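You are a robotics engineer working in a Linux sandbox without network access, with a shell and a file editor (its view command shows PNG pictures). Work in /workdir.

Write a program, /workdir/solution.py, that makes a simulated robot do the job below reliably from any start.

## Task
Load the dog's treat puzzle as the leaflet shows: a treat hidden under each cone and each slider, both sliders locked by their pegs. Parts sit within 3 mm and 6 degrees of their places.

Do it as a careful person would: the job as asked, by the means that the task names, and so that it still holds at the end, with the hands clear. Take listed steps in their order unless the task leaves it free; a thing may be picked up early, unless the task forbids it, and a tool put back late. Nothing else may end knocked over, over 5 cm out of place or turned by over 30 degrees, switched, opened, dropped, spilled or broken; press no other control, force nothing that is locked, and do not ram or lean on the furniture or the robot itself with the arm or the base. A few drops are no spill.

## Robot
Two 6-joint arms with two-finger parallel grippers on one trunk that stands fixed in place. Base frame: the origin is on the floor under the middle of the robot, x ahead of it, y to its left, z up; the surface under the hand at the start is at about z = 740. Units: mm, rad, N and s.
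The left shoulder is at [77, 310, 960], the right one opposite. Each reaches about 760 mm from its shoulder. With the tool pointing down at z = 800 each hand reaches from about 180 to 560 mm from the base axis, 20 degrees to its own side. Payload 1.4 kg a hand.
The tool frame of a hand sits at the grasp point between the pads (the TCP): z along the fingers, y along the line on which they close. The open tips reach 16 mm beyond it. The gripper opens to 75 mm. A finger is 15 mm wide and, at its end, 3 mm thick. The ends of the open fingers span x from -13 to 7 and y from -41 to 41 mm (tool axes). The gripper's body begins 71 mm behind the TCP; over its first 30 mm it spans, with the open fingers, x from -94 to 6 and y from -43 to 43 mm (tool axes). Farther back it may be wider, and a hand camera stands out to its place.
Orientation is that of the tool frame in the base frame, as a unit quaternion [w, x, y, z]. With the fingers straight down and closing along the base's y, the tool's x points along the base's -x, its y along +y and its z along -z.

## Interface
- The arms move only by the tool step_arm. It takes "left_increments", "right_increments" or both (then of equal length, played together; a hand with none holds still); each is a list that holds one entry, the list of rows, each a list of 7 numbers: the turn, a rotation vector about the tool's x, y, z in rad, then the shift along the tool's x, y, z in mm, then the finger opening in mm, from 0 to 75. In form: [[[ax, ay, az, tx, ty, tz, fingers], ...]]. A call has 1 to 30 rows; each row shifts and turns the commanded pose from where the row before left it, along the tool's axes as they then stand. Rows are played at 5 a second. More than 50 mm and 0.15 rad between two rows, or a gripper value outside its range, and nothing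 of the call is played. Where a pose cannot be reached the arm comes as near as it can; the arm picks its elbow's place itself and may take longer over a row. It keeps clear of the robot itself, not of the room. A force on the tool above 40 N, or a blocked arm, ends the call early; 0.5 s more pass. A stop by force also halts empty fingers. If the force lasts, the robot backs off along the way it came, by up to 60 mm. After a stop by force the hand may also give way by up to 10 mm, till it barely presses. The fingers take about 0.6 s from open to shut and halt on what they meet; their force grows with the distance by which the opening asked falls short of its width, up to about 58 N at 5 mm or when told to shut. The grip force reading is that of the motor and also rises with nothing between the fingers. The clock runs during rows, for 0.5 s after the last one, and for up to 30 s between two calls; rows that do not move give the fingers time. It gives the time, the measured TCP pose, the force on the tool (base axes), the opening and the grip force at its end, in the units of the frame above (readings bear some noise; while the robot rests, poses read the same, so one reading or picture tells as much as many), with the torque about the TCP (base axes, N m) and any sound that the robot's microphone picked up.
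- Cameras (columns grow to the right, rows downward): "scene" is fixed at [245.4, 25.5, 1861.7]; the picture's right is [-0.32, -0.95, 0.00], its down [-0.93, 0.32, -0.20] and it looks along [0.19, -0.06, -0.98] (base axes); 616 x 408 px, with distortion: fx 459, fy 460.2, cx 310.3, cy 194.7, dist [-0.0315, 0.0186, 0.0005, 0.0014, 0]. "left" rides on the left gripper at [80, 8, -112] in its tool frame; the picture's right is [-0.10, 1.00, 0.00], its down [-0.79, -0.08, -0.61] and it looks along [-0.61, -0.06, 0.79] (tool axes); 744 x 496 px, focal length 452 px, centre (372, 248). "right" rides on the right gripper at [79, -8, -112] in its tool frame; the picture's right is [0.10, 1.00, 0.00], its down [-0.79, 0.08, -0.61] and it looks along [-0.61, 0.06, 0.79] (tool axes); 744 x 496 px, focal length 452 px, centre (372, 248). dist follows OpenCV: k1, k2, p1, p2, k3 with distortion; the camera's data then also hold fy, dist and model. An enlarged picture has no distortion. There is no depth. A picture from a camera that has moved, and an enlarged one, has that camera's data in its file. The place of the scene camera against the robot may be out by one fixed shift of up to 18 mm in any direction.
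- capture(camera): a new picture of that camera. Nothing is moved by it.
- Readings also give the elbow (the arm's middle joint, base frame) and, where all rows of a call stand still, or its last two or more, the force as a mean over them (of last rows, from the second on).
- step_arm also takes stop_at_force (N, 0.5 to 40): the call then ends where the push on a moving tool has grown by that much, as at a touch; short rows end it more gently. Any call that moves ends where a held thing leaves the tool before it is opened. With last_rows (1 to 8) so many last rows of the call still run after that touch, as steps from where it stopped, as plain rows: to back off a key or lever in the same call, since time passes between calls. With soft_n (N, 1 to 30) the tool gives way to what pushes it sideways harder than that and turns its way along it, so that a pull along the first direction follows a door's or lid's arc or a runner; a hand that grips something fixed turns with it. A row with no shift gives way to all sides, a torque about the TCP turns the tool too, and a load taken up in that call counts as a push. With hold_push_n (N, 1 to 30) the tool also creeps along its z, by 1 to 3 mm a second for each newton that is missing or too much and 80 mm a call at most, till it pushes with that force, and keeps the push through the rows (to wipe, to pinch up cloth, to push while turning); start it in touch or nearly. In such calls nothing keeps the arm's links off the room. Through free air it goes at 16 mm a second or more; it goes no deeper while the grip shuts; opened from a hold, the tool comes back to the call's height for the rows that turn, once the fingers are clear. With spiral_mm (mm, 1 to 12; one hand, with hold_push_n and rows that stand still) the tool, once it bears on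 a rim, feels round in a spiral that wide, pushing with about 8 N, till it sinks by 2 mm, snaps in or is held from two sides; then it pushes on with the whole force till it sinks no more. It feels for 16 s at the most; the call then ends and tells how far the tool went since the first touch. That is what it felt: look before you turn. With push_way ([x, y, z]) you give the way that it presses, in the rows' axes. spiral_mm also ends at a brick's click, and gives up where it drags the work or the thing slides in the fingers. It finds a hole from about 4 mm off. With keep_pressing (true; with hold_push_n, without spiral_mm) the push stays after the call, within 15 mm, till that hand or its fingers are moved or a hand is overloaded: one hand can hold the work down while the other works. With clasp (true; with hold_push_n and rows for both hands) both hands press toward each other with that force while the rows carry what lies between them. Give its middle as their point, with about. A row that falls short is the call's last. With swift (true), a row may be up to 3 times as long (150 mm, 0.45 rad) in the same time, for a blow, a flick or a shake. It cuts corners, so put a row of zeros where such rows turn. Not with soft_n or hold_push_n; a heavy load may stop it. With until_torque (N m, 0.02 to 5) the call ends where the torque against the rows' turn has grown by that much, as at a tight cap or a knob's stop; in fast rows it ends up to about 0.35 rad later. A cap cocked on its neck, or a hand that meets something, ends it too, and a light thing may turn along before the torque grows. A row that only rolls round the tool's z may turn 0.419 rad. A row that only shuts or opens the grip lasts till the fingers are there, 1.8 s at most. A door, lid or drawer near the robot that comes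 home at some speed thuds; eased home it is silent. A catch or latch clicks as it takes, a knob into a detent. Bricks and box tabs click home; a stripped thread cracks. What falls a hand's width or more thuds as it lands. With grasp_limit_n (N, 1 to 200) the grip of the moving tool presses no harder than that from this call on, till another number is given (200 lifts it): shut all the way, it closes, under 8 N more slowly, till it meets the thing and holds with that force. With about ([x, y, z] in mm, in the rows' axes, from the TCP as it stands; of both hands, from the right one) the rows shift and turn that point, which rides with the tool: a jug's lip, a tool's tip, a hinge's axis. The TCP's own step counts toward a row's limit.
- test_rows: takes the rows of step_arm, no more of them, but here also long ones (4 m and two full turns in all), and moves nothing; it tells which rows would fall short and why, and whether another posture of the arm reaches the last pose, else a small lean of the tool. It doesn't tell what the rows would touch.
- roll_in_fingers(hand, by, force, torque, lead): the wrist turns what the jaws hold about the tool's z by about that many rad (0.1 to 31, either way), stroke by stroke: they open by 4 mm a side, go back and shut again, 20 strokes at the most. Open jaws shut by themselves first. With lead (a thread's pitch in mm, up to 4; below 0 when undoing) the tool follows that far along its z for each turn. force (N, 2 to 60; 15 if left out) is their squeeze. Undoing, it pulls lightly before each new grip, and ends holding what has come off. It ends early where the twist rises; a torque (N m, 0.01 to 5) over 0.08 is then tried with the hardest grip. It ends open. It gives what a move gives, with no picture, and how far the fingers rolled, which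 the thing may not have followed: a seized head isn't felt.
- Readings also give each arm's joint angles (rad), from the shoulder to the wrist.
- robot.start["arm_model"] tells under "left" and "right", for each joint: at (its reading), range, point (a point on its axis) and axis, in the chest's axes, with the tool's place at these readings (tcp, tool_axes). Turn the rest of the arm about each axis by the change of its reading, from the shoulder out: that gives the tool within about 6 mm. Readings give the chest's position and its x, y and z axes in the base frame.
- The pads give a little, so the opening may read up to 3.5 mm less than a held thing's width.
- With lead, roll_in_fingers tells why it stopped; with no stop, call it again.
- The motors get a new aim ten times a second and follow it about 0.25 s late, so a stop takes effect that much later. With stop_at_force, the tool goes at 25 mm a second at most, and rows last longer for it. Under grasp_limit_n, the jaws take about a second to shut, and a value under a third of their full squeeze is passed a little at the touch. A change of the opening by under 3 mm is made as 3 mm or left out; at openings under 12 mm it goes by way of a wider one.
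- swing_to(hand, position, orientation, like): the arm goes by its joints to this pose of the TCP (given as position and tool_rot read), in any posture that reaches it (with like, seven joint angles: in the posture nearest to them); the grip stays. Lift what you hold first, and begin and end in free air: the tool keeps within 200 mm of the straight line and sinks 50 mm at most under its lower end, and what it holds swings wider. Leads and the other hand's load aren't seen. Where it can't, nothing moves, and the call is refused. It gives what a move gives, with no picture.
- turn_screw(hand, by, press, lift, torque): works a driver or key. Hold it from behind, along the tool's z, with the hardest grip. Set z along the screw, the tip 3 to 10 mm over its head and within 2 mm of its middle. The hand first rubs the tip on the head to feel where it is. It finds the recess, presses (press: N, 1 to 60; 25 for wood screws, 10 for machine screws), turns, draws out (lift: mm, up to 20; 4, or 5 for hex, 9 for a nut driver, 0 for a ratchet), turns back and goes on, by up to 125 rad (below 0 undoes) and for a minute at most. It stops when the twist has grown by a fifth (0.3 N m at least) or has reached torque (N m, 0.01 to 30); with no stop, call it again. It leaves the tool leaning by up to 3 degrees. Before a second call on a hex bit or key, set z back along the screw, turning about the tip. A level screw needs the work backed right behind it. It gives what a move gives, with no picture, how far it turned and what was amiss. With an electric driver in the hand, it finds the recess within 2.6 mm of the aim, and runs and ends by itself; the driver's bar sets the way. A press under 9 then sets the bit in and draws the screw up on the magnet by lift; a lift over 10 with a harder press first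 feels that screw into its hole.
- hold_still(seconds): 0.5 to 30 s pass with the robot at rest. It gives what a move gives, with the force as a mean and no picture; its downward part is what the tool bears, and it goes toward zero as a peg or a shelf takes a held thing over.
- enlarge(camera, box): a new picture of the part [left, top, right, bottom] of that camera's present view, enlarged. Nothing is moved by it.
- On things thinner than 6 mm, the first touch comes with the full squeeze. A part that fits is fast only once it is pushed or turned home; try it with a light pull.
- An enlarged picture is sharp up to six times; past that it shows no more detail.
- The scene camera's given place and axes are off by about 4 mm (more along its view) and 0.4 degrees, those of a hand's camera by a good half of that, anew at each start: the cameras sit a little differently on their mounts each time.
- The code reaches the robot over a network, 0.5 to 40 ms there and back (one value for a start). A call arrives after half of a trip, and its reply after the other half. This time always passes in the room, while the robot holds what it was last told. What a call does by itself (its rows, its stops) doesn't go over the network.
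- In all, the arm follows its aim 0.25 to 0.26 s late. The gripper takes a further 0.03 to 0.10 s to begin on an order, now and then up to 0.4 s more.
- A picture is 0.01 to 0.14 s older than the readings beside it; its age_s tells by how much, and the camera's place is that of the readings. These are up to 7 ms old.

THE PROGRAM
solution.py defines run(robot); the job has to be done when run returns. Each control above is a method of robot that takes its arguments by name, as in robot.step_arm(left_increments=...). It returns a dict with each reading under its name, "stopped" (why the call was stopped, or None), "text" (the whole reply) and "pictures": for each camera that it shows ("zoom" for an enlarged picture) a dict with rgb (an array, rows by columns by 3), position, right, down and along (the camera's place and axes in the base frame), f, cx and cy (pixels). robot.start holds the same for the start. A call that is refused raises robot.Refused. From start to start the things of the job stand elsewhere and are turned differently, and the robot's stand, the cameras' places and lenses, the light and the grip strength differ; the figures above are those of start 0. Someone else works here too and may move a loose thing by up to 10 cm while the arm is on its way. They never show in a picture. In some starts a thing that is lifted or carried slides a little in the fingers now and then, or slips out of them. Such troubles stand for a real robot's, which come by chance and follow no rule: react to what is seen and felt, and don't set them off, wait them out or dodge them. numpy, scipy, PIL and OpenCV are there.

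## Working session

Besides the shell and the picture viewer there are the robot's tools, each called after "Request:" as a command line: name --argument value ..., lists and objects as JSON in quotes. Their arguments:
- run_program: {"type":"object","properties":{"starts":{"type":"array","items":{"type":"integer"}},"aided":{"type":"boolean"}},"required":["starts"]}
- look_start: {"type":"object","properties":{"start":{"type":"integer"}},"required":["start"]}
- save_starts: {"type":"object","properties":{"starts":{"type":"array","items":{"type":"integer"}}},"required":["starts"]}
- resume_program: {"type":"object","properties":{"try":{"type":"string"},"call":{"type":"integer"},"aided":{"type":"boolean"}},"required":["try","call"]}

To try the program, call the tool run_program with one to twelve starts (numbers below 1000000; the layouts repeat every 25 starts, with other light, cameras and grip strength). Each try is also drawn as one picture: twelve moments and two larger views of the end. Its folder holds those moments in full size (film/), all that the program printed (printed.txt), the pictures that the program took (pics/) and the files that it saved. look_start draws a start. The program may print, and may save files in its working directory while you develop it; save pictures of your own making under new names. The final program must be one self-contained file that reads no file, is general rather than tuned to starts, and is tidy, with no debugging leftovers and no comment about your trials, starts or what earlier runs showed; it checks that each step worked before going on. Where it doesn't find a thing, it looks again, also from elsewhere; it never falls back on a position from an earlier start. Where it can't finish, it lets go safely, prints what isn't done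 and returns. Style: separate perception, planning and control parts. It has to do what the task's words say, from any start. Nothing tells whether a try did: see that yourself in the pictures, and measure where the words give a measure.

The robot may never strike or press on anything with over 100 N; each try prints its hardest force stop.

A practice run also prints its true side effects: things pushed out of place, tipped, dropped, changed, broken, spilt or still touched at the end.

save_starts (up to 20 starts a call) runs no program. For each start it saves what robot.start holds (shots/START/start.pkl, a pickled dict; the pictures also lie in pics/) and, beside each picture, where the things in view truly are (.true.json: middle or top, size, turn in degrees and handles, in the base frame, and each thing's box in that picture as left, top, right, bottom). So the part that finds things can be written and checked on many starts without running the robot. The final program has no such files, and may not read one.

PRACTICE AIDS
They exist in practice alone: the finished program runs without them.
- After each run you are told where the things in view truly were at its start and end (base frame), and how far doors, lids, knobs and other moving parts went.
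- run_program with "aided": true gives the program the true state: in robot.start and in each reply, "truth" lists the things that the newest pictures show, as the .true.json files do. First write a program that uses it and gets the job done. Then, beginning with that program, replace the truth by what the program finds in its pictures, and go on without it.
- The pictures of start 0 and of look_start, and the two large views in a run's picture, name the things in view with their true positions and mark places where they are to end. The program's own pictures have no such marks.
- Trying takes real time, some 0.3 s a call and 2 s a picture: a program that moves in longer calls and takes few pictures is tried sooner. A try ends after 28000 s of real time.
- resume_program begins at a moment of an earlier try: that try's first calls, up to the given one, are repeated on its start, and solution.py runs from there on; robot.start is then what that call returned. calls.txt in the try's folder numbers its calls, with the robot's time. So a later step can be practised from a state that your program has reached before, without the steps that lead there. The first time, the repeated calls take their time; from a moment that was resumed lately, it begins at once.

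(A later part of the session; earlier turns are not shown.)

```bash
cd /workdir/dev; wc -l src/*.py; cat src/00_head.py src/10_geometry.py src/20_models.py
```

```text
    33 src/00_head.py
   101 src/10_geometry.py
   309 src/20_models.py
   386 src/30_perception.py
   166 src/32_scene.py
    59 src/35_calibration.py
   404 src/40_planning.py
   128 src/50_arm.py
   331 src/60_skills.py
   189 src/70_job.py
  2106 total
"""Loads the treat puzzle in the leaflet's order: treats, sliders, pegs, cones.

The file has five parts: geometry, models, perception, planning and control.
Lengths are in mm, angles in rad, and poses are 4 x 4 matrices.
"""
import copy
import itertools
from collections import Counter
from contextlib import suppress
from dataclasses import dataclass
from functools import partial

import cv2
import numpy as np
from scipy.optimize import least_squares, linear_sum_assignment
from scipy.spatial import ConvexHull
from scipy.spatial.transform import Rotation

TABLE = 740.0
TABLE_NEAR, TABLE_FAR, TABLE_HALF_WIDTH = 130.0, 840.0, 590.0
SIDE = {"left": 1, "right": -1}
X, Y, Z = 0, 1, 2
UP = np.array([0.0, 0.0, 1.0])


class Setback(Exception):
    """A step did not go as planned; the scene has to be looked at again."""


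class Slip(Setback):
    """The held part has shifted in the fingers, and its new pose is known."""


# ---------------------------------------------------------------- geometry

def turned(axis, angle):
    angle = np.asarray(angle, float)
    i, j = (axis + 1) % 3, (axis + 2) % 3
    pose = np.zeros(angle.shape + (4, 4))
    pose[..., axis, axis] = pose[..., 3, 3] = 1
    pose[..., i, i] = pose[..., j, j] = np.cos(angle)
    pose[..., j, i], pose[..., i, j] = np.sin(angle), -np.sin(angle)
    return pose


def moved(x, y, z):
    shift = np.stack(np.broadcast_arrays(x, y, z), -1)
    pose = np.tile(np.eye(4), shift.shape[:-1] + (1, 1))
    pose[..., :3, 3] = shift
    return pose


def raised(pose, height):
    return moved(0, 0, height) @ pose


def nudged(pose, change):
    """The pose turned about its own origin and shifted, both in world axes."""
    result = pose.copy()
    result[:3, :3] = Rotation.from_rotvec(change[:3]).as_matrix() @ pose[:3, :3]
    result[:3, 3] += change[3:]
    return result


def change_between(start, goal):
    turn = Rotation.from_matrix(goal[:3, :3] @ start[:3, :3].T).as_rotvec()
    return np.concatenate([turn, goal[:3, 3] - start[:3, 3]])


def straight(start, goal, count=12):
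    change = change_between(start, goal)
    return np.array([nudged(start, change * share) for share in np.linspace(0, 1, count)])


def apply(pose, points):
    return np.asarray(points, float) @ np.swapaxes(pose[..., :3, :3], -1, -2) + pose[..., None, :3, 3]


def inverse(pose):
    return np.linalg.inv(pose)


def length(vectors):
    return np.linalg.norm(vectors, axis=-1)


def unit(vectors):
    return vectors / (length(vectors)[..., None] + 1e-12)


def wrapped(angle, period=2 * np.pi):
    return (angle + period / 2) % period - period / 2


def heading(pose):
    return np.arctan2(pose[..., 1, 0] - pose[..., 0, 1], pose[..., 0, 0] + pose[..., 1, 1])


def bearing(tool):
    """The level direction in which a tool faces, square to its closing line."""
    return np.arctan2(-tool[..., 0, 1], tool[..., 1, 1])


def tool_tilt(tool):
    return np.arctan2(-tool[..., 2, 0], -tool[..., 2, 2])


def lean(pose):
    return np.arccos(np.clip(pose[..., 2, 2], -1, 1))


def on_table(x, y, yaw):
    return moved(x, y, TABLE) @ turned(Z, yaw)


def pointing(yaw, tilt):
    """Tool orientation with a level closing line and the fingers tilted from straight down towards yaw."""
    return turned(Z, yaw) @ turned(Y, np.pi - np.asarray(tilt))


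def circle(radius, height, count):
    angle = np.arange(count) * 2 * np.pi / count
    return np.stack([radius * np.cos(angle), radius * np.sin(angle), np.full(count, height)], 1)


def along(start, end, spacing):
    count = max(1, round(length(np.subtract(end, start)) / spacing))
    return np.asarray(start) + np.outer((np.arange(count) + 0.5) / count, np.subtract(end, start))


def grid(*axes):
    return np.array(list(itertools.product(*axes)), float)


# ---------------------------------------------------------------- models: the robot

UPPER_ARM, FOREARM, ELBOW_KINK = 264.0, np.hypot(60, 245), np.arctan2(60, 245)
JOINT_LOW = np.array([-2.5, -1.5, ELBOW_KINK, -1.53, -1.53, -2.06])
JOINT_HIGH = np.array([2.5, 2.0, 3.0, 1.53, 1.53, 2.06])
TIP = 16.0
WIDE_OPEN = 75.0
CAMERA = moved(80, 0, -112) @ turned(Y, -0.657)


def shoulder(hand):
    return np.array([60.0, 300.0 * SIDE[hand], 960.0])


def link_poses(hand, q):
    """Poses of the shoulder, the elbow, the wrist and the tool."""
    q = np.moveaxis(q, -1, 0)
    upper = moved(*shoulder(hand)) @ turned(Z, q[0]) @ moved(20, 0, 0) @ turned(Y, q[1])
    elbow = upper @ moved(0, 0, UPPER_ARM) @ turned(Y, q[2])
    wrist = elbow @ moved(-60, 0, 245) @ turned(Y, q[3])
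    tool = wrist @ moved(0, 0, 74) @ turned(X, q[4]) @ turned(Z, q[5]) @ moved(44, 0, 166.3)
    return upper, elbow, wrist, tool


def tool_pose(hand, q):
    return link_poses(hand, q)[-1]


def joint_angles(hand, tool):
    """Inverse kinematics; a pose beyond reach comes out with a straight elbow."""
    wrist = (tool @ moved(-44, 0, -166.3))[..., :3, 3] - shoulder(hand)
    swing = np.arctan2(wrist[..., 1], wrist[..., 0])
    rest = turned(Z, -swing) @ tool
    pitch = np.arctan2(rest[..., 0, 2], rest[..., 2, 2]) % (2 * np.pi)
    out = length(wrist[..., :2]) - 20 - 74 * np.sin(pitch)
    up = wrist[..., 2] - 74 * np.cos(pitch)
    bend = np.arccos(np.clip((out ** 2 + up ** 2 - UPPER_ARM ** 2 - FOREARM ** 2) / (2 * UPPER_ARM * FOREARM), -1, 1))
    lift = np.arctan2(out, up) - np.arctan2(FOREARM * np.sin(bend), UPPER_ARM + FOREARM * np.cos(bend))
    elbow = bend + ELBOW_KINK
    return np.stack([swing, lift, elbow, pitch - lift - elbow, -np.arcsin(np.clip(rest[..., 1, 2], -1, 1)),
                     np.arctan2(rest[..., 1, 0], rest[..., 1, 1])], -1)


def finger_corners(opening, side, depth):
    """Corners of one finger's cross-section at this depth behind its tip, in the tool frame."""
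    thickness = np.interp(depth, (0, 16, 71), (3, 5, 22))
    return grid([-6.5 - 0.9 * depth, 5.5 + 0.03 * depth], side * (opening / 2 + np.array([0, thickness])), [TIP - depth])


def finger_points(opening, depths):
    sections = [finger_corners(opening, side, depth) for side in (1, -1) for depth in depths]
    return np.vstack(sections + [(section[:2] + section[2:]) / 2 for section in sections])


def body_points(hand, opening):
    """Points on the fingers' roots, the gripper's body and the camera, in the tool frame."""
    body = grid([-94, -45, 8], [-45, -15, 15, 45], [-58, -100])
    camera = grid([0], np.array([-11, 11]) + 8 * SIDE[hand], [0])
    outline = [(101.5, 0, -123), (89, 0, -107), (73, 0, -120), (50, 0, -116), (25, 0, -116)]
    motor = grid([-75, -13], [-25, 25], [-140, -190, -240])
    return np.vstack([finger_points(opening, (27, 40, 55, 71)), body, motor] + [camera + spot for spot in outline])


def in_sight(points):
    """Which of these points, given in the tool frame, the hand's camera sees past the open fingers."""
    up, side, ahead = np.moveaxis(apply(inverse(CAMERA), points), -1, 0)
    past_fingers = (up > 0.12 * ahead) | (np.abs(side) < 0.2 * ahead) & (up > -0.3 * ahead)
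    return (np.abs(side) < 0.75 * ahead) & (up < 0.5 * ahead) & past_fingers


def arm_pieces(hand, q):
    """Convex pieces that hold the whole arm, with a margin."""
    upper, elbow, wrist, tool = link_poses(hand, q)
    ball = 62 * unit(grid(*[(-1, 0, 1)] * 3))
    joints = [upper[:3, 3], elbow[:3, 3], apply(elbow, [(-60, 0, 0)])[0], wrist[:3, 3], apply(tool, [(-44, 0, -150)])[0]]
    gripper = apply(tool, np.vstack([body_points(hand, WIDE_OPEN), tip_points(WIDE_OPEN)]))
    return [np.vstack([a + ball, b + ball]) for a, b in zip(joints, joints[1:])] + [np.vstack(gripper[:, None] + ball / 5)]


def between_fingers(pose):
    """A part's pose in the tool frame once the pads have closed on it: its axis lies midway between them."""
    axis = pose[:3, 2]
    centred = nudged(pose, [*np.cross(axis, axis * (1, 0, 1)), 0, 0, 0])
    centred[1, 3] = 0
    return centred


def tip_points(opening):
    return finger_points(opening, (0, 4, 8, 12, 17))


# ---------------------------------------------------------------- models: the puzzle

class Round:
    """A solid of revolution, given by its (radius, height) profile from the bottom up."""

    def __init__(self, *profile):
        self.radius, self.height = np.array(profile, float).T
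        self.steps = [(a, b) for a, b in zip(profile, profile[1:]) if b[1] > a[1]]
        self.pieces = [np.vstack([circle(*a, 24), circle(*b, 24)]) for a, b in self.steps]

    def distance(self, points):
        """Roughly how far the points lie outside; below zero inside."""
        out, up = length(points[..., :2]), points[..., 2]
        return np.min([np.maximum(out - np.interp(up, (z0, z1), (r0, r1)), np.maximum(z0 - up, up - z1))
                       for (r0, z0), (r1, z1) in self.steps], 0)

    def edges(self, eye):
        rings = [circle(r, z, 48) for r, z in zip(self.radius, self.height)]
        points, ways = rings, [np.cross(UP, ring) for ring in rings]
        for (r0, z0), (r1, z1) in self.steps:
            cosine = (r0 + (r1 - r0) / (z1 - z0) * (eye[2] - z0)) / (length(eye[:2]) + 1e-9)
            if abs(cosine) < 1 and z1 - z0 > 3:
                for angle in np.arctan2(eye[1], eye[0]) + np.array([-1, 1]) * np.arccos(cosine):
                    start, end = apply(turned(Z, angle), [(r0, 0, z0), (r1, 0, z1)])
                    points.append(along(start, end, 2))
                    ways.append(np.tile(end - start, (len(points[-1]), 1)))
        return np.vstack(points), unit(np.vstack(ways))


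class Block:
    """A convex solid, given by its corners and by the pairs of points between which its edges run."""

    def __init__(self, corners, lines=(), spacing=2.0):
        self.pieces = [np.asarray(corners, float)]
        self.faces = np.unique(ConvexHull(corners).equations.round(5), axis=0)
        samples = [(point, end - start) for start, end in lines for point in along(start, end, spacing)]
        self.points, self.ways = np.reshape(samples, (-1, 2, 3)).swapaxes(0, 1)

    def distance(self, points):
        return np.max(points @ self.faces[:, :3].T + self.faces[:, 3], -1)

    def edges(self, eye):
        return self.points, unit(self.ways)


def plate(half_length, half_width, clip, thickness):
    outline = [(half_length, half_width - clip), (half_length - clip, half_width)]
    outline += [(-x, y) for x, y in outline[::-1]]
    outline += [(x, -y) for x, y in outline[::-1]]
    layers = [np.array([(x, y, z) for x, y in outline]) for z in (0, thickness)]
    return Block(np.vstack(layers), [line for layer in layers for line in zip(layer, np.roll(layer, 1, 0))])


class Shape:
    """A part made of solids, with its origin in the middle of its foot.

    It is gripped where it is `width` wide, with the fingertips no lower than `tip_height` above its foot.
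    Let go at a lean of up to `safe_lean` it falls back on its foot; `fallen` lists how it can lie otherwise.
    """

    def __init__(self, name, solids, width, tip_height, safe_lean, fallen):
        self.name, self.solids, self.width, self.tip_height = name, solids, width, tip_height
        self.safe_lean, self.fallen = safe_lean, np.array(fallen)
        self.pieces = [piece for solid in solids for piece in solid.pieces]
        self.corners = np.vstack(self.pieces)
        self.height = self.corners[:, 2].max()
        self.radius = length(self.corners[:, :2]).max()
        self.middle = moved(0, 0, self.height / 2)

    def grounded(self, poses, level=0.0):
        """These poses moved up or down until the part touches the level."""
        return raised(poses, level - apply(poses, self.corners)[..., 2].min(-1))

    def toppled(self, leans, count):
        """Poses on the level z = 0 with each of these leans, turned to so many headings."""
        headings = turned(Z, np.arange(count) * 2 * np.pi / count)
        return self.grounded((headings[:, None] @ leans).reshape(-1, 4, 4) @ inverse(self.middle))

    def distance(self, points):
        return np.min([solid.distance(points) for solid in self.solids], 0)

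    def edges(self, eye):
        """Points and directions of the edges that show from the eye."""
        points, ways = (np.vstack(column) for column in zip(*(solid.edges(eye) for solid in self.solids)))
        rays = points[:, None] + unit(eye - points)[:, None] * np.geomspace(0.5, 60, 16)[:, None]
        shown = self.distance(rays).min(1) > -0.02
        return points[shown], ways[shown]


TREAT = Shape("treat", [Round((12.4, 0), (13.9, 2), (13.9, 10), (12.4, 12), (5.5, 12))],
              width=28, tip_height=4.0, safe_lean=0.8, fallen=[turned(Y, np.pi / 2)])
SLIDER = Shape("slider", [plate(27.9, 21.7, 3, 6), Round((11, 6), (11, 30), (8, 33))],
               width=22, tip_height=14.5, safe_lean=0.75, fallen=[turned(Y, 2.184), turned(X, 1.99)])
PEG = Shape("peg", [Round((9, 0), (11, 2), (11, 30), (13.95, 33), (13.95, 47), (10, 51))],
            width=28, tip_height=30.0, safe_lean=0.09, fallen=[turned(Y, 1.476)])
CONE = Shape("cone", [Round((22, 0), (23.9, 2), (23.9, 16), (13, 28), (13, 44), (9, 48))],
             width=26, tip_height=29.5, safe_lean=0.55, fallen=[turned(Y, 1.942), turned(Y, np.pi / 2)])
SHAPES = (TREAT, SLIDER, PEG, CONE)


@dataclass(eq=False)
class Thing:
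    shape: Shape
    pose: np.ndarray

    @property
    def middle(self):
        return (self.pose @ self.shape.middle)[:3, 3]

    @property
    def upright(self):
        return lean(self.pose) < 0.1

    @property
    def on_board(self):
        return apply(self.pose, self.shape.corners)[:, 2].min() > TABLE + 6


class Board:
    """The puzzle board: x runs along its channels, and z = 0 is its underside."""
    HALF_LENGTH, HALF_WIDTH, TOP, LIP, SEAT, FLOOR = 160.0, 100.0, 33.0, 29.0, 22.0, 8.3
    CHANNEL_Y, CHANNEL_END, LIP_END, ENTRY_HALF, LIP_HALF = 50.0, 19.8, 100.1, 22.68, 17.62
    WELL_X, WELL_RADIUS, PEG_X, PEG_RADIUS = 48.0, 17.25, 90.0, 11.34
    POCKET_X, POCKET_Y, POCKET_RADIUS = 95.0, -50.0, 24.25

    def __init__(self):
        self.outline = np.array([(x * self.HALF_LENGTH, y * self.HALF_WIDTH, self.TOP)
                                 for x, y in ((1, 1), (-1, 1), (-1, -1), (1, -1))])
        self.block = Block(np.vstack([self.outline, self.outline * (1, 1, 0)]))
        groups = list(self._lines()) + list(self._rims())
        self.points, self.outward = (np.vstack([group[i] for group in groups]) for i in (0, 1))
        self.outer = np.concatenate([np.full(len(group[0]), group[2]) for group in groups])

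    def _lines(self):
        top, middle, end = self.TOP, self.CHANNEL_Y, self.HALF_LENGTH
        entry, lip = self.ENTRY_HALF, self.LIP_HALF
        lines = [((end, -99, top), (end, middle - entry - 1, top), (1, 0), True),
                 ((end, middle + entry + 1, top), (end, 99, top), (1, 0), True),
                 ((end, middle - entry + 2, self.SEAT), (end, middle + entry - 2, self.SEAT), (1, 0), True),
                 ((self.CHANNEL_END, middle - lip + 1, top), (self.CHANNEL_END, middle + lip - 1, top), (1, 0), False)]
        for s in (1, -1):
            lines += [((0, s * self.HALF_WIDTH, top), (end - 1, s * self.HALF_WIDTH, top), (0, s), True),
                      ((self.LIP_END + 1, middle + s * entry, top), (end - 1, middle + s * entry, top), (0, -s), False),
                      ((self.CHANNEL_END + 1, middle + s * lip, top), (self.LIP_END - 1, middle + s * lip, top),
                       (0, -s), False),
                      ((self.LIP_END, middle + s * (lip + 1), top), (self.LIP_END, middle + s * (entry - 1), top),
                       (1, 0), False)]
        for (start, stop, outward, outer), mirror in itertools.product(lines, ([1, 1, 1], [-1, 1, 1])):
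            points = along(start, stop, 5 if outer else 3.5)
            yield points * mirror, np.tile((*outward, 0.0), (len(points), 1)) * mirror, outer

    def _rims(self):
        rims = [(s * self.POCKET_X, self.POCKET_Y, z, r) for s in (-1, 0, 1)
                for z, r in ((self.TOP, self.POCKET_RADIUS), (self.SEAT, self.WELL_RADIUS))]
        rims += [(s * x, self.CHANNEL_Y, self.SEAT, r) for s in (-1, 1)
                 for x, r in ((self.WELL_X, self.WELL_RADIUS), (self.PEG_X, self.PEG_RADIUS))]
        for x, y, z, radius in rims:
            rim = circle(radius, 0, round(1.8 * radius))
            yield rim + (x, y, z), -unit(rim), False

    def surface(self, points, margin=0.0):
        """Height of the board under these points, with its walls moved out by the margin."""
        x, y = np.abs(points[..., 0]), points[..., 1]
        across = np.abs(y - self.CHANNEL_Y)
        pocket = np.hypot(np.minimum(x, np.abs(x - self.POCKET_X)), y - self.POCKET_Y) + margin
        channel = (x > self.CHANNEL_END + margin) & (
            across + margin < np.where(x > self.LIP_END + margin, self.ENTRY_HALF, self.LIP_HALF))
        hole = ((pocket < self.WELL_RADIUS) | (np.hypot(x - self.WELL_X, across) + margin < self.WELL_RADIUS)
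                | (np.hypot(x - self.PEG_X, across) + margin < self.PEG_RADIUS))
        beside = (x > self.HALF_LENGTH + margin) | (np.abs(y) > self.HALF_WIDTH + margin)
        return np.select([beside, hole, channel | (pocket < self.POCKET_RADIUS)], [0, self.FLOOR, self.SEAT], self.TOP)

    def shown(self, points, eye):
        """Which of these points the board itself does not hide from the eye."""
        points = points + 0.6 * UP
        reach = np.clip((self.TOP - points[:, 2]) / np.maximum(eye[2] - points[:, 2], 1e-3), 0, 1)
        rays = points[:, None] + (eye - points)[:, None] * np.outer(reach, np.linspace(0, 1, 12))[..., None]
        return np.all(self.surface(rays) <= np.maximum(rays[..., 2], 0), 1)


BOARD = Board()
PLATFORM = Block(grid([-150, 168], [-435, 435], [800, 858]))
RAILING = Block(grid([-400, 1200], [-1200, -TABLE_HALF_WIDTH - 5], [-100, 900]))
LEAFLET = Block([(x, y, z) for x, z in ((-2, 0), (136, 272), (195, 0)) for y in (-212, 212)])
LEAFLET_MARKS = {"cone": [(-87, 42), (-127, 42), (-167, 42), (63, 74), (30, 65), (-3, 57), (112, 124)],
                 "slider": [(-107, 85), (-148, 85)], "wood": [(-107, 60), (-147, 60), (-70, 30), (-185, 30)]}
LEAFLET_LEAN = np.radians(26.8)


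@dataclass(eq=False)
class Slot:
    """A part's place on the board: where it is lowered past the rim, and where it ends."""
    name: str
    shape: Shape
    entry: np.ndarray
    home: np.ndarray
    rim: float
    cover: "Slot" = None


def puzzle_slots():
    def drop_in(name, shape, x, y, floor, rim, cover=None):
        return Slot(name, shape, moved(x, y, floor), moved(x, y, floor), rim, cover)

    b, slots = BOARD, []
    for number, s in enumerate((-1, 1), 1):
        slider = Slot(f"slider {number}", SLIDER, *(moved(s * x, b.CHANNEL_Y, b.SEAT) for x in (134, b.WELL_X)), b.TOP)
        slots += [drop_in(f"treat under {slider.name}", TREAT, s * b.WELL_X, b.CHANNEL_Y, b.FLOOR, b.TOP, slider),
                  slider, drop_in(f"peg behind {slider.name}", PEG, s * b.PEG_X, b.CHANNEL_Y, b.FLOOR, b.SEAT)]
    for number, s in enumerate((-1, 0, 1), 1):
        cone = drop_in(f"cone {number}", CONE, s * b.POCKET_X, b.POCKET_Y, b.SEAT, b.TOP)
        slots += [drop_in(f"treat under {cone.name}", TREAT, s * b.POCKET_X, b.POCKET_Y, b.FLOOR, b.TOP, cone), cone]
    return slots


SLOTS = puzzle_slots()
```

```bash
cd /workdir/dev; cat src/40_planning.py
```

```text
# ---------------------------------------------------------------- planning

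TILTS, AZIMUTHS = np.radians(np.arange(-35, 61, 5)), np.radians(np.arange(0, 360, 10))
ALL_TILTS = np.radians(np.arange(-85, 141, 5))
GRIP_POINT = np.array([-1.5, 0.0, 7.0])
EASY_ROOM = np.array([0.5, 0.5, 0.9, 0.6, 0.7, 0.6])
LEAST_ROOM = np.array([0.1, 0.1, 0.42, 0.14, 0.12, 0.06])
RELEASE_SLACK = 5.0
LOOK_BACK = 40.0
DETOUR_COST = 1.2
AIMED_FIT = 2.2


class World:
    """What stands where: the loose things, and for each filled slot its part's pose on the board.

    `hidden` tells which of the table's `spots` the scene camera cannot see.
    """

    def __init__(self, table):
        self.table, self.board, self.leaflet = table, None, None
        self.loose, self.placed = [], {}
        self.spots = apply(table, grid(range(180, 830, 30), range(-540, 541, 30), [8]))
        self.hidden = np.zeros(len(self.spots), bool)

    def vacant(self, shape):
        return [slot for slot in SLOTS if slot.shape is shape and slot not in self.placed]

    def missing(self, shape):
        return len(self.vacant(shape)) > sum(thing.shape is shape for thing in self.loose)

    def add(self, things):
        """Takes in those of these things that are not known yet."""
        self.loose += [thing for thing in things if all(length((thing.pose - other.pose)[:2, 3]) > 22
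                                                        for other in self.parts() if other.shape is thing.shape)]

    def offset(self, slot):
        return (self.placed[slot] - slot.home)[:2, 3]

    def askew(self, shape):
        return [slot for slot in self.placed if slot.shape is shape and length(self.offset(slot)) > AIMED_FIT]

    def parts(self, without=None):
        """All parts but one loose thing or the part in one slot."""
        return [thing for thing in self.loose if thing is not without] + [
            Thing(slot.shape, self.board @ place) for slot, place in self.placed.items() if slot is not without]

    def mask_surroundings(self, view, margin):
        """Marks in a view the platform, the leaflet, and all that is beside the table."""
        pixels = np.stack(np.meshgrid(*map(np.arange, view.size)), -1)
        view.covered |= ~over_table(self.table, view.at_height(pixels, TABLE + 20))
        for solid, pose in ((PLATFORM, np.eye(4)), (LEAFLET, self.leaflet)):
            if pose is not None:
                view.covered |= grown(view.silhouette(solid.pieces, pose), margin)

    def find_loose(self, view, shapes, margin):
        """The parts of these shapes that show in a view, other than those in their slots."""
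        self.mask_surroundings(view, margin)
        view.board = self.board
        for slot, place in self.placed.items():
            view.covered |= grown(view.silhouette(slot.shape.pieces, self.board @ place), margin)
        return [thing for shape in shapes for thing in find_things(view, shape)]

    def clearance(self, points, without=None, board=True):
        """For each set of points, the least distance from the things on and around the table."""
        solids = [(PLATFORM, np.eye(4)), (RAILING, self.table), (LEAFLET, self.leaflet),
                  (BOARD.block, self.board if board else None)]
        solids += [(thing.shape, thing.pose) for thing in self.parts(without)]
        distance = np.full(points.shape[:-1], 60.0)
        for solid, pose in solids:
            if pose is not None:
                corners = apply(pose, np.vstack(solid.pieces))
                near = np.all((points > corners.min(0) - 60) & (points < corners.max(0) + 60), -1)
                distance[near] = np.minimum(distance[near], solid.distance(apply(inverse(pose), points[near])))
        return distance.min(-1)

    def bare(self, spots):
        return over_table(self.table, spots, 40) & (self.clearance(spots[:, None]) > 45) & (spots[:, 0] < 640)


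@dataclass
class Transfer:
    """One pick and place; the part goes into the slot, or with no slot onto the table at the spot."""
    cost: float
    hand: str
    thing: Thing
    grip: np.ndarray
    slot: Slot = None
    spot: np.ndarray = None


def look_pose(tools):
    """From where the hand looks at a part before it moves in to grip it."""
    return raised(tools @ moved(0, 0, -LOOK_BACK), 12)


def pick_opening(thing):
    return thing.shape.width + (9 if thing.on_board else 20)


def grips_on(shape, tilts=TILTS):
    """Tool poses in the part's frame, by tilt and azimuth."""
    tilt = tilts[:, None]
    height = shape.tip_height + 9 * np.cos(tilt) + np.where(tilt > 0, 7, -5) * np.sin(tilt)
    return moved(0, 0, height) @ pointing(AZIMUTHS, tilt) @ moved(*-GRIP_POINT)


def spins(shape):
    """The turns about its own axis that leave a part looking the same."""
    return np.array([0, np.pi]) if shape is SLIDER else AZIMUTHS


def over_spins(shape, costs):
    """For each grip, the least cost over the turns that leave the part looking the same."""
    steps = np.rint(spins(shape) / AZIMUTHS[1]).astype(int)
    return np.min([np.roll(costs, step, -1) for step in steps], 0)


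def finger_lift(tools, opening=TREAT.width + RELEASE_SLACK):
    """How far above these poses, given in the board's frame, the fingers have to stay at this opening."""
    points = apply(tools, finger_points(opening, (0, 2, 4, 6, 8, 10, 12, 15, 19, 25, 35)))
    return np.maximum((BOARD.surface(points, 1.2) + 1.2 - points[..., 2]).max(-1), 0)


def varied(tools, merit, count):
    """Poses of high merit that differ from each other, the best first."""
    chosen = []
    for _ in range(count):
        chosen.append(tools[merit.argmax()])
        apart = length(tools[:, :3, 3] - chosen[-1][:3, 3]) / 90, length(tools[:, :3, 1] - chosen[-1][:3, 1]) / 0.6
        merit = merit * (1 - 0.7 * np.exp(-np.hypot(*apart) ** 2))
    return chosen


class Planner:
    """Chooses parts, hands, grips and paths, and shuns the hands and tool poses listed in `mishaps`."""

    def __init__(self, world, calibration):
        self.world, self.calibration = world, calibration
        self.mishaps = []

    def strain(self, hand, tools):
        """Grows as the joints near their limits or the elbow straightens; infinite beyond reach."""
        room = self.calibration.room(hand, self.calibration.read_joints(hand, tools))
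        return np.where(np.all(room > LEAST_ROOM, -1), 4 * np.sum(np.maximum(1 - room / EASY_ROOM, 0) ** 2, -1), np.inf)

    def effort(self, hand, tools, opening, without=None, at_board=False):
        """The cost of working at these tool poses: joint strain, tilt, and nearness to other things."""
        cost = self.strain(hand, tools) + 0.3 * self.strain(hand, raised(tools, 35))
        usable = np.isfinite(cost) & (tools[..., 2, 2] < -0.3) & (np.abs(tools[..., 2, 1]) < 0.5)
        cost[~usable], tools = np.inf, tools[usable]
        body, tips = apply(tools, body_points(hand, opening)), apply(tools, tip_points(opening))
        room = np.min([self.world.clearance(body, without), body[..., 2].min(-1) - TABLE,
                       self.world.clearance(tips, without, board=not at_board)], 0)
        cost[usable] += np.where((room > 3) & (tips[..., 2].min(-1) > TABLE + 1.5),
                                 2 * np.maximum(1 - room / 20, 0) ** 2, np.inf)
        cost[usable] += 0.6 * (tool_tilt(tools) - 0.25) ** 2 + 8 * tools[:, 2, 1] ** 2
        for other, pose in self.mishaps:
            alike = (other == hand) * np.exp((np.sum(tools[:, :3, :3] * pose[:3, :3], (1, 2)) - 3) / 0.3)
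            cost[usable] += (0.1 + 0.6 * alike) * np.exp(-(length(tools[:, :2, 3] - pose[:2, 3]) / 70) ** 2)
        return cost

    def blindness(self, tools, point, without, board):
        """The cost of other things standing between the hand's camera and a point."""
        rays = ((tools @ CAMERA)[..., None, :3, 3] - point) * np.linspace(0.2, 1, 10)[:, None]
        return 3 * np.clip(1 - self.world.clearance(point + rays, without, board) / 20, 0, 1.5) ** 2

    def pick_costs(self, hand, thing, grips):
        tools, opening = thing.pose @ grips, pick_opening(thing)
        cost = np.maximum(self.effort(hand, tools, opening, thing, thing.on_board),
                          self.effort(hand, look_pose(tools), opening, thing) - 1)
        usable = np.isfinite(cost)
        cost[usable] += self.blindness(look_pose(tools[usable]), apply(thing.pose, [8 * UP])[0], thing, not thing.on_board)
        if thing.on_board:
            cost[usable] += np.where(finger_lift(inverse(self.world.board) @ tools[usable], opening) > 1, np.inf, 0)
        return cost

    def slot_costs(self, hand, slot, grips):
        """The cost of putting a part into a slot with these grips; a flat view of the board counts against them."""
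        board, opening = self.world.board, slot.shape.width + 2 * RELEASE_SLACK
        flat_view = 12 * np.maximum(tool_tilt(grips) - 0.52, 0) ** 2
        if slot.shape is TREAT:
            lift = finger_lift(slot.home @ grips)
            return flat_view + 0.06 * lift + self.effort(hand, board @ raised(slot.home @ grips, lift), opening, None, True)
        places = (slot.entry, slot.home) if slot.shape is SLIDER else (slot.home,)
        cost = np.max([self.effort(hand, board @ place @ grips, opening, None, True) for place in places], 0)
        rim = apply(board, [(*slot.entry[:2, 3], slot.rim)])[0]
        return (cost + flat_view + 0.3 * self.blindness(board @ slot.entry @ grips, rim, None, False)
                + np.where(finger_lift(slot.home @ grips, opening) > 0.5, np.inf, 0))

    def free_spots(self, count, without=None):
        """Places on the table with room around them, the best first."""
        spots = grid(np.arange(270, 520, 30), np.arange(-330, 200, 30), [TABLE + 5])
        room = np.minimum(self.world.clearance(spots[:, None] + circle(45, 0, 8), without), 45)
        reach = np.max([length(spots[:, :2] - shoulder(hand)[:2]) for hand in SIDE], 0)
        merit, chosen = np.where(room > 8, room - np.maximum(reach - 420, 0) / 4, -np.inf), []
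        while len(chosen) < count and np.isfinite(merit.max()):
            chosen.append(spots[merit.argmax()])
            merit[length(spots - chosen[-1]) < 80] = -np.inf
        return [on_table(x, y, 0) for x, y, _ in chosen]

    def next_transfer(self, shape):
        """The first move of the cheapest way to bring loose parts of this shape into their slots."""
        things = [thing for thing in self.world.loose if thing.shape is shape]
        slots = self.world.vacant(shape)
        grips, spots = grips_on(shape), self.free_spots(3)
        picks = {(hand, thing): self.pick_costs(hand, thing, grips) for hand in SIDE for thing in things}
        ends = {(hand, slot): over_spins(shape, self.slot_costs(hand, slot, grips)) for hand in SIDE for slot in slots}
        stops = [{hand: self.pick_costs(hand, Thing(shape, spot), grips) for hand in SIDE} for spot in spots]
        options = {}
        for thing, slot in itertools.product(things, slots):
            ways = [self._cheapest(picks[hand, thing] + ends[hand, slot], hand, thing, grips, slot=slot) for hand in SIDE]
            for (spot, stop), step in itertools.product(zip(spots, stops), range(18 if shape is SLIDER else 1)):
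                stop = {hand: np.roll(costs, -step, -1) for hand, costs in stop.items()}
                onward = DETOUR_COST + min((stop[hand] + ends[hand, slot]).min() for hand in SIDE)
                ways += [self._cheapest(picks[hand, thing] + over_spins(shape, stop[hand]) + onward, hand, thing, grips,
                                        spot=spot @ turned(Z, AZIMUTHS[step])) for hand in SIDE]
            options[thing, slot] = min(ways, key=lambda way: way.cost)
        if not options:
            raise Setback(f"no loose {shape.name} is to be seen")
        costs = np.array([[min(options[thing, slot].cost, 100) for slot in slots] for thing in things])
        best = min((options[things[i], slots[j]] for i, j in zip(*linear_sum_assignment(costs))), key=lambda way: way.cost)
        if not np.isfinite(best.cost):
            raise Setback(f"no {shape.name} is within reach")
        return best

    def righting(self, thing):
        """A transfer that stands a fallen part up on the table, or else lays it where that can be done."""
        shape, grips = thing.shape, grips_on(thing.shape, ALL_TILTS)
        leans = np.abs(ALL_TILTS[:, None] - ALL_TILTS)
        fingers = apply(grips, finger_points(shape.width + 1, range(0, 72, 4)))
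        grips = np.where(shape.distance(fingers).min(-1)[..., None, None] > 0, grips, np.nan)
        picks, ways = {hand: self.pick_costs(hand, thing, grips) for hand in SIDE}, []
        for spot in self.free_spots(3, thing):
            uprights = {hand: self.effort(hand, spot @ grips, shape.width + 2 * RELEASE_SLACK, thing) for hand in SIDE}
            stand = {hand: np.min(costs.min(1) + np.where(leans < shape.safe_lean, 4 * leans ** 2, np.inf), 1)[:, None]
                     for hand, costs in uprights.items()}
            ways += [self._cheapest(picks[hand] + stand[hand], hand, thing, grips, spot=spot) for hand in SIDE]
            for lying in spot @ shape.toppled(shape.fallen, 8):
                there = {hand: self.pick_costs(hand, Thing(shape, lying), grips) for hand in SIDE}
                onward = 2 * DETOUR_COST + min((there[hand] + stand[hand]).min() for hand in SIDE)
                ways += [self._cheapest(picks[hand] + over_spins(shape, there[hand]) + onward, hand, thing, grips, spot=lying)
                         for hand in SIDE]
        best = min(ways, key=lambda way: way.cost, default=None)
        if best is None or not np.isfinite(best.cost):
            raise Setback(f"the fallen {shape.name} cannot be gripped")
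        return best

    def landing(self, hand, held, spot):
        """The cost and the tool pose of letting a held part go so that it comes to rest at the spot."""
        shape, upright = held.shape, lean(spot) < 0.1
        turns = AZIMUTHS if upright else spins(shape)
        leans = np.linspace(-1, 1, 11) * shape.safe_lean * upright
        tools = (spot @ turned(Z, turns) @ inverse(held.pose))[:, None] @ turned(Y, leans)
        tools = shape.grounded(tools @ held.pose, TABLE) @ inverse(held.pose)
        costs = self.effort(hand, tools, shape.width + 2 * RELEASE_SLACK) + 4 * leans ** 2
        costs += (shape is SLIDER) * 3 * np.abs(np.sin(turns))[:, None]
        return costs.min(), tools[np.unravel_index(costs.argmin(), costs.shape)]

    def doubtful(self, thing):
        """Whether a thing needs a close look before it is reached for."""
        troubled = any(length(pose[:2, 3] - thing.middle[:2]) < 70 for _, pose in self.mishaps)
        return not thing.upright or thing.on_board or troubled

    @staticmethod
    def _cheapest(costs, hand, thing, grips, **target):
        index = np.unravel_index(costs.argmin(), costs.shape)
        return Transfer(costs[index], hand, thing, grips[index], **target)

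    def stroking(self, slot):
        """A hand, and its pose about the point of touch, for stroking a treat across its well."""
        touches = pointing(AZIMUTHS, np.radians([[17], [24], [31], [38], [45]])) @ moved(-5.5, 0, -TIP)
        start = moved(*slot.home[:3, 3] + TREAT.height * UP)
        ends = [moved(*unit(self.world.offset(slot)) * mm, 0) @ start @ touches for mm in (9, -6)]
        lift = np.maximum(*(finger_lift(end, 0) for end in ends))
        costs = np.array([0.4 * lift + self.effort(hand, self.world.board @ start @ touches, 0, slot, True) for hand in SIDE])
        return self._best_hand(costs, touches, slot)

    def sliding(self, slot):
        """A hand and a grip for sliding home a slider that is already in its channel."""
        grips, places = grips_on(SLIDER), (self.world.placed[slot], slot.home)
        tools = [self.world.board @ moved(*place[:3, 3]) @ grips for place in places]
        costs = np.max([[self.effort(hand, tool, SLIDER.width + 14, slot, True) for hand in SIDE] for tool in tools], 0)
        return self._best_hand(costs, grips, slot)

    @staticmethod
    def _best_hand(costs, tools, slot):
        hand, *index = np.unravel_index(costs.argmin(), costs.shape)
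        if not np.isfinite(costs.min()):
            raise Setback(f"the {slot.name} is out of reach")
        return list(SIDE)[hand], tools[tuple(index)]

    def best_spin(self, costs, shape):
        if not np.isfinite(costs.min()):
            raise Setback(f"the {shape.name} cannot be put there as it is held")
        return turned(Z, spins(shape)[costs.argmin()])

    def route(self, hand, start, goal, points):
        """Joint readings from one tool pose up, across and down to another, clear of everything; or None."""
        to_joints = partial(self.calibration.read_joints, hand)
        ends = np.minimum(self.calibration.room(hand, to_joints(np.array([start, goal]))).min(0), EASY_ROOM)
        best = -np.inf, None
        for lift, swing in itertools.product((0, 20, 40, 65, 95, 130), (False, True)):
            height = min(start[2, 3], goal[2, 3]) + lift
            tops = [raised(pose, max(height - pose[2, 3], 0)) for pose in (start, goal)]
            across = np.linspace(*to_joints(np.array(tops)), 30) if swing else to_joints(straight(*tops, 30))
            room = self.calibration.room(hand, across)
            poses = self.calibration.true_pose(hand, across)
            reach = length(poses[:, :2, 3] - shoulder(hand)[:2])
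            if (np.all(room > np.minimum(EASY_ROOM / 2, ends) - 0.1 * np.maximum(ends, 0.1))
                    and reach.min() > min(reach[0], reach[-1], 260) - 15):
                gap = self.world.clearance(apply(poses, points)).min()
                if gap > best[0] + 2:
                    best = gap, np.vstack([to_joints(straight(start, tops[0])), across, to_joints(straight(tops[1], goal))])
                if gap > 18:
                    break
        return best[1] if best[0] > 4 else None

    def onward(self, hand, held):
        """The best slot or, failing that, spot on the table for a part that is already in the fingers."""
        grips = turned(Z, spins(held.shape)) @ inverse(held.pose)
        ways = [Transfer(self.slot_costs(hand, slot, grips).min(), hand, held, None, slot=slot)
                for slot in self.world.vacant(held.shape)]
        ways += [Transfer(DETOUR_COST + 1 + self.landing(hand, held, spot)[0], hand, held, None, spot=spot)
                 for spot in self.free_spots(8)]
        return min(ways, key=lambda way: way.cost)

    def out_of_the_way(self, hand, tools, eye):
        """Those of these tool poses that are safe, first the ones in which the arm hides least from the eye."""
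        *_, elbow, wrist, tool = link_poses(hand, self.calibration.true_joints(hand, tools))
        body = apply(tools, body_points(hand, WIDE_OPEN))
        forearm = np.linspace(elbow[:, :3, 3], wrist[:, :3, 3], 12, axis=1)
        points = np.concatenate([forearm, body[:, ::3]], 1)
        shadows = eye + (points - eye) * ((TABLE - eye[2]) / (points[..., 2:] - eye[2]))
        hiding = 1.0 * over_table(self.world.table, shadows, 30)
        if self.world.board is not None:
            hiding += 3 * (length(shadows - self.world.board[:3, 3]) < 230)
        costs = hiding.mean(1) + 0.1 * self.strain(hand, tools) + np.where(self.world.clearance(body) > 30, 0, np.inf)
        return tools[np.argsort(costs)][:np.isfinite(costs).sum()]

    def parking_poses(self, hand, eye):
        """Poses at the robot's side, well above the table."""
        swing, reach = grid(SIDE[hand] * np.radians([15, 30, 45, 60, 75, 90]), (230, 260)).T
        tools = moved(*shoulder(hand)[:2], 990) @ turned(Z, swing) @ moved(reach, 0, 0) @ pointing(0, 0)
        return self.out_of_the_way(hand, tools, eye)

    def waiting_poses(self, hand, tool, eye):
        """Poses low over bare table, for a hand that holds a part and keeps it leaning as it does."""
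        x, y, yaw = grid(range(280, 470, 60), SIDE[hand] * np.arange(140, 500, 60), AZIMUTHS[::3]).T
        tools = moved(x, y, TABLE + 95) @ turned(Z, yaw) @ moved(*-tool[:3, 3]) @ tool
        below = np.column_stack([x, y, np.full(len(x), TABLE)])
        usable = over_table(self.world.table, below, 110) & (self.world.clearance(below[:, None]) > 35)
        return self.out_of_the_way(hand, tools[usable], eye)

    def lookouts(self, hand):
        """Tool poses well above the table that the hand reaches easily, and where its camera then is."""
        swing, reach, height, yaw, tilt = grid(np.arange(-1.2, 1.3, 0.24), range(260, 560, 58), (125, 160),
                                               (-0.5, 0, 0.5), np.arange(0, 1.1, 0.25)).T
        tools = moved(*shoulder(hand)[:2], TABLE) @ turned(Z, swing) @ moved(reach, 0, height) @ pointing(yaw, tilt)
        tools = tools[(tools[:, 0, 3] > 280) & (np.abs(tools[:, 1, 3] + 90) < 430)]
        tools = tools[self.effort(hand, tools, WIDE_OPEN) < 1.0]
        return tools, (tools @ CAMERA)[:, :3, 3]

    def plain_views(self, hand):
        """Tool poses in which the hand's camera sees the open fingertips against the bare table."""
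        tools, eyes = self.lookouts(hand)
        rays = apply(tools, grid((-2, 13), (-46, -30, 30, 46), [TIP])) - eyes[:, None]
        behind = np.concatenate([eyes[:, None] + rays * (TABLE + z - eyes[:, None, 2:]) / rays[..., 2:] for z in (5, 30)], 1)
        merit = np.minimum(self.world.clearance(behind), 40) * over_table(self.world.table, behind, 90).all(1)
        return varied(tools, merit * (1 - self.effort(hand, tools, WIDE_OPEN) / 4), 4)

    def board_views(self, hand):
        """Tool poses from which the hand's camera sees much of the board."""
        tools, eyes = self.lookouts(hand)
        share = in_sight(apply(inverse(tools), apply(self.world.board, BOARD.points[::8]))).mean(1)
        rays = eyes - apply(self.world.board, [BOARD.TOP * UP])
        return varied(tools, share * unit(rays)[:, 2] / np.maximum(length(rays), 300), 6)

    def close_look(self, thing):
        """A hand and a tool pose from which its camera has a near, steep and free view of a thing."""
        options = []
        for hand in SIDE:
            tools, eyes = self.lookouts(hand)
            shown = in_sight(apply(inverse(tools), thing.middle + circle(45, 0, 8))).mean(1)
            hindered = self.blindness(tools, thing.middle, thing, not thing.on_board) + self.effort(hand, tools, WIDE_OPEN)
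            merit = shown ** 3 * unit(eyes - thing.middle)[:, 2] / length(eyes - thing.middle) / (1 + hindered)
            options.append((merit.max(), hand, tools[merit.argmax()]))
        return max(options, key=lambda option: option[0])[1:]

    def search_views(self, count):
        """Hands and tool poses that look over the table between them, first where the scene camera cannot."""
        options, seen, spots = [], [], self.world.spots
        for hand in SIDE:
            tools, eyes = self.lookouts(hand)
            options += [(hand, tool) for tool in tools]
            seen.append(in_sight(apply(inverse(tools), spots)) & (unit(eyes[:, None] - spots)[..., 2] > 0.6))
        seen = np.vstack(seen)
        worth = np.where(self.world.hidden, 5.0, 1.0) * (self.world.clearance(spots[:, None]) > 5)
        for _ in range(count):
            best = np.argmax(seen @ worth)
            worth[seen[best]] /= 8
            yield options[best]
```

```bash
cd /workdir/dev; cat src/50_arm.py
```

```text
# ---------------------------------------------------------------- control: one arm

LAST_ROOM = np.array([0.02, 0.02, 0.28, 0.02, 0.02, 0.02])


class Arm:
    """Moves one arm to true poses and looks through its camera."""

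    def __init__(self, robot, hand, calibration):
        self.robot, self.hand, self.calibration = robot, hand, calibration
        self.reply = robot.start
        self.command = self.reading
        self.opening = WIDE_OPEN
        self.picture = robot.start["pictures"][hand]
        self.mount = inverse(self.reading) @ camera_pose(self.picture)
        self.whites = []

    def read(self, name):
        return self.reply[f"{self.hand}_{name}"]

    @property
    def reading(self):
        pose = moved(*self.read("position"))
        pose[:3, :3] = Rotation.from_quat(np.roll(self.read("tool_rot"), -1)).as_matrix()
        return pose

    @property
    def joints(self):
        return joint_angles(self.hand, self.reading)

    @property
    def pose(self):
        return self.calibration.true_pose(self.hand, self.joints)

    def play(self, commands, **options):
        """Plays one row for each commanded pose."""
        for first in range(0, len(commands), 30):
            rows = []
            for command in commands[first:first + 30]:
                step = inverse(self.command) @ command
                row = [*Rotation.from_matrix(step[:3, :3]).as_rotvec(), *step[:3, 3], self.opening]
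                rows.append([float(value) for value in row])
                self.command = command
            try:
                self.reply = self.robot.step_arm(**{f"{self.hand}_increments": [rows]}, **options)
                trouble = self.reply["stopped"] or next((name for name in self.reply if "out of reach" in name), None)
            except self.robot.Refused as refusal:
                trouble = str(refusal)
            if trouble:
                self.command = self.reading
                raise Setback(f"the {self.hand} arm's move ended early ({trouble})")

    def resync(self):
        """In free air: takes up half of the drift between the supposed command and the reading."""
        self.command = nudged(self.command, change_between(self.command, self.reading) / 2)

    def relax(self):
        """Takes the command back to where the tool has come to rest."""
        self.play(list(straight(self.command, self.reading, 4)[1:]))

    def sweep(self, shift):
        """Shifts the command slowly from where it is, so that a push against something is kept."""
        self.play(list(straight(self.command, moved(*shift) @ self.command, int(length(shift)) + 2)[1:]))

    def stir(self, radius):
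        """Takes the command slowly round a level circle and back, keeping the push."""
        ring = circle(radius, 0, 16)
        shifts = np.vstack([ring[0] / 2, ring, ring[0], ring[0] / 2, np.zeros((2, 3))])
        self.play(list(moved(*shifts.T) @ self.command))

    def wait(self, rows=2, **options):
        self.play([self.command] * rows, **options)

    def set_opening(self, opening, **options):
        self.opening = float(opening)
        self.wait(3, **options)

    def follow(self, path, stride=25.0, rest=0, **options):
        """Goes along a path of joint readings, more slowly where the elbow is nearly straight."""
        poses = tool_pose(self.hand, path)
        stretch = 1 / np.sin(np.maximum(path[:, 2] - ELBOW_KINK, 0.1) / 2)
        turns = Rotation.from_matrix(np.swapaxes(poses[1:, :3, :3], 1, 2) @ poses[:-1, :3, :3]).magnitude()
        effort = np.max([length(np.diff(poses[:, :3, 3], axis=0)) / stride, turns / 0.09,
                         np.abs(np.diff(path, axis=0)).max(1) / 0.11, np.abs(np.diff(stretch)) / 0.15], 0)
        effort = np.concatenate([[0], np.cumsum(effort + 1e-9)])
        count = int(effort[-1]) + 1
        marks = np.append(np.arange(0.5, count), [count] * (1 + rest)) * effort[-1] / count
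        rows = np.stack([np.interp(marks, effort, column) for column in path.T], 1)
        self.play(list(tool_pose(self.hand, rows)), **options)

    def move(self, goal, stride=10.0, rest=1, **options):
        """Goes straight to a true pose."""
        if not self.reaches(goal):
            raise Setback(f"the {self.hand} arm does not reach there")
        self.follow(self.calibration.read_joints(self.hand, straight(self.pose, goal)), stride, rest, **options)

    def reaches(self, goal):
        here, there = self.calibration.room(self.hand, self.calibration.read_joints(self.hand, np.array([self.pose, goal])))
        return np.all(there > np.minimum(LAST_ROOM, here - 0.01))

    def rise(self, height, stride=6.0, rest=1):
        """Goes up; where the arm cannot go straight up, it gives way to the side as little as it has to."""
        shifts = np.vstack([circle(0, height, 1)] + [circle(share * height, height, 12) for share in (0.2, 0.5, 1)])
        goals = moved(*shifts.T) @ self.pose
        self.move(next(filter(self.reaches, goals), goals[0]), stride, rest)

    def view(self, picture):
        pose = self.pose @ self.mount
        view = View(picture, pose, np.median(self.whites, 0) if self.whites else np.ones(3))
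        fingers = [np.vstack([finger_corners(self.read("width"), side, depth) for depth in (0, 70)]) for side in (1, -1)]
        body = grid([-94, 8], [-70, 70], [-52, -70])
        view.covered = grown(view.silhouette(fingers + [body], self.pose), int(view.focal / 110))
        return view

    def look(self, bare=None):
        """A new view; given a test for spots of bare table, the white balance is learnt from it."""
        picture = self.robot.capture(camera=self.hand)["pictures"][self.hand]
        white = table_white(picture, self.pose @ self.mount, bare) if bare else None
        if white is not None:
            self.whites.append(white)
        return self.view(picture)

    def look_closely(self, points):
        """An enlarged view that holds these points."""
        lens = Lens(self.picture, self.pose @ self.mount)
        return self.view(enlarged(self.robot, self.hand, lens, points))
```

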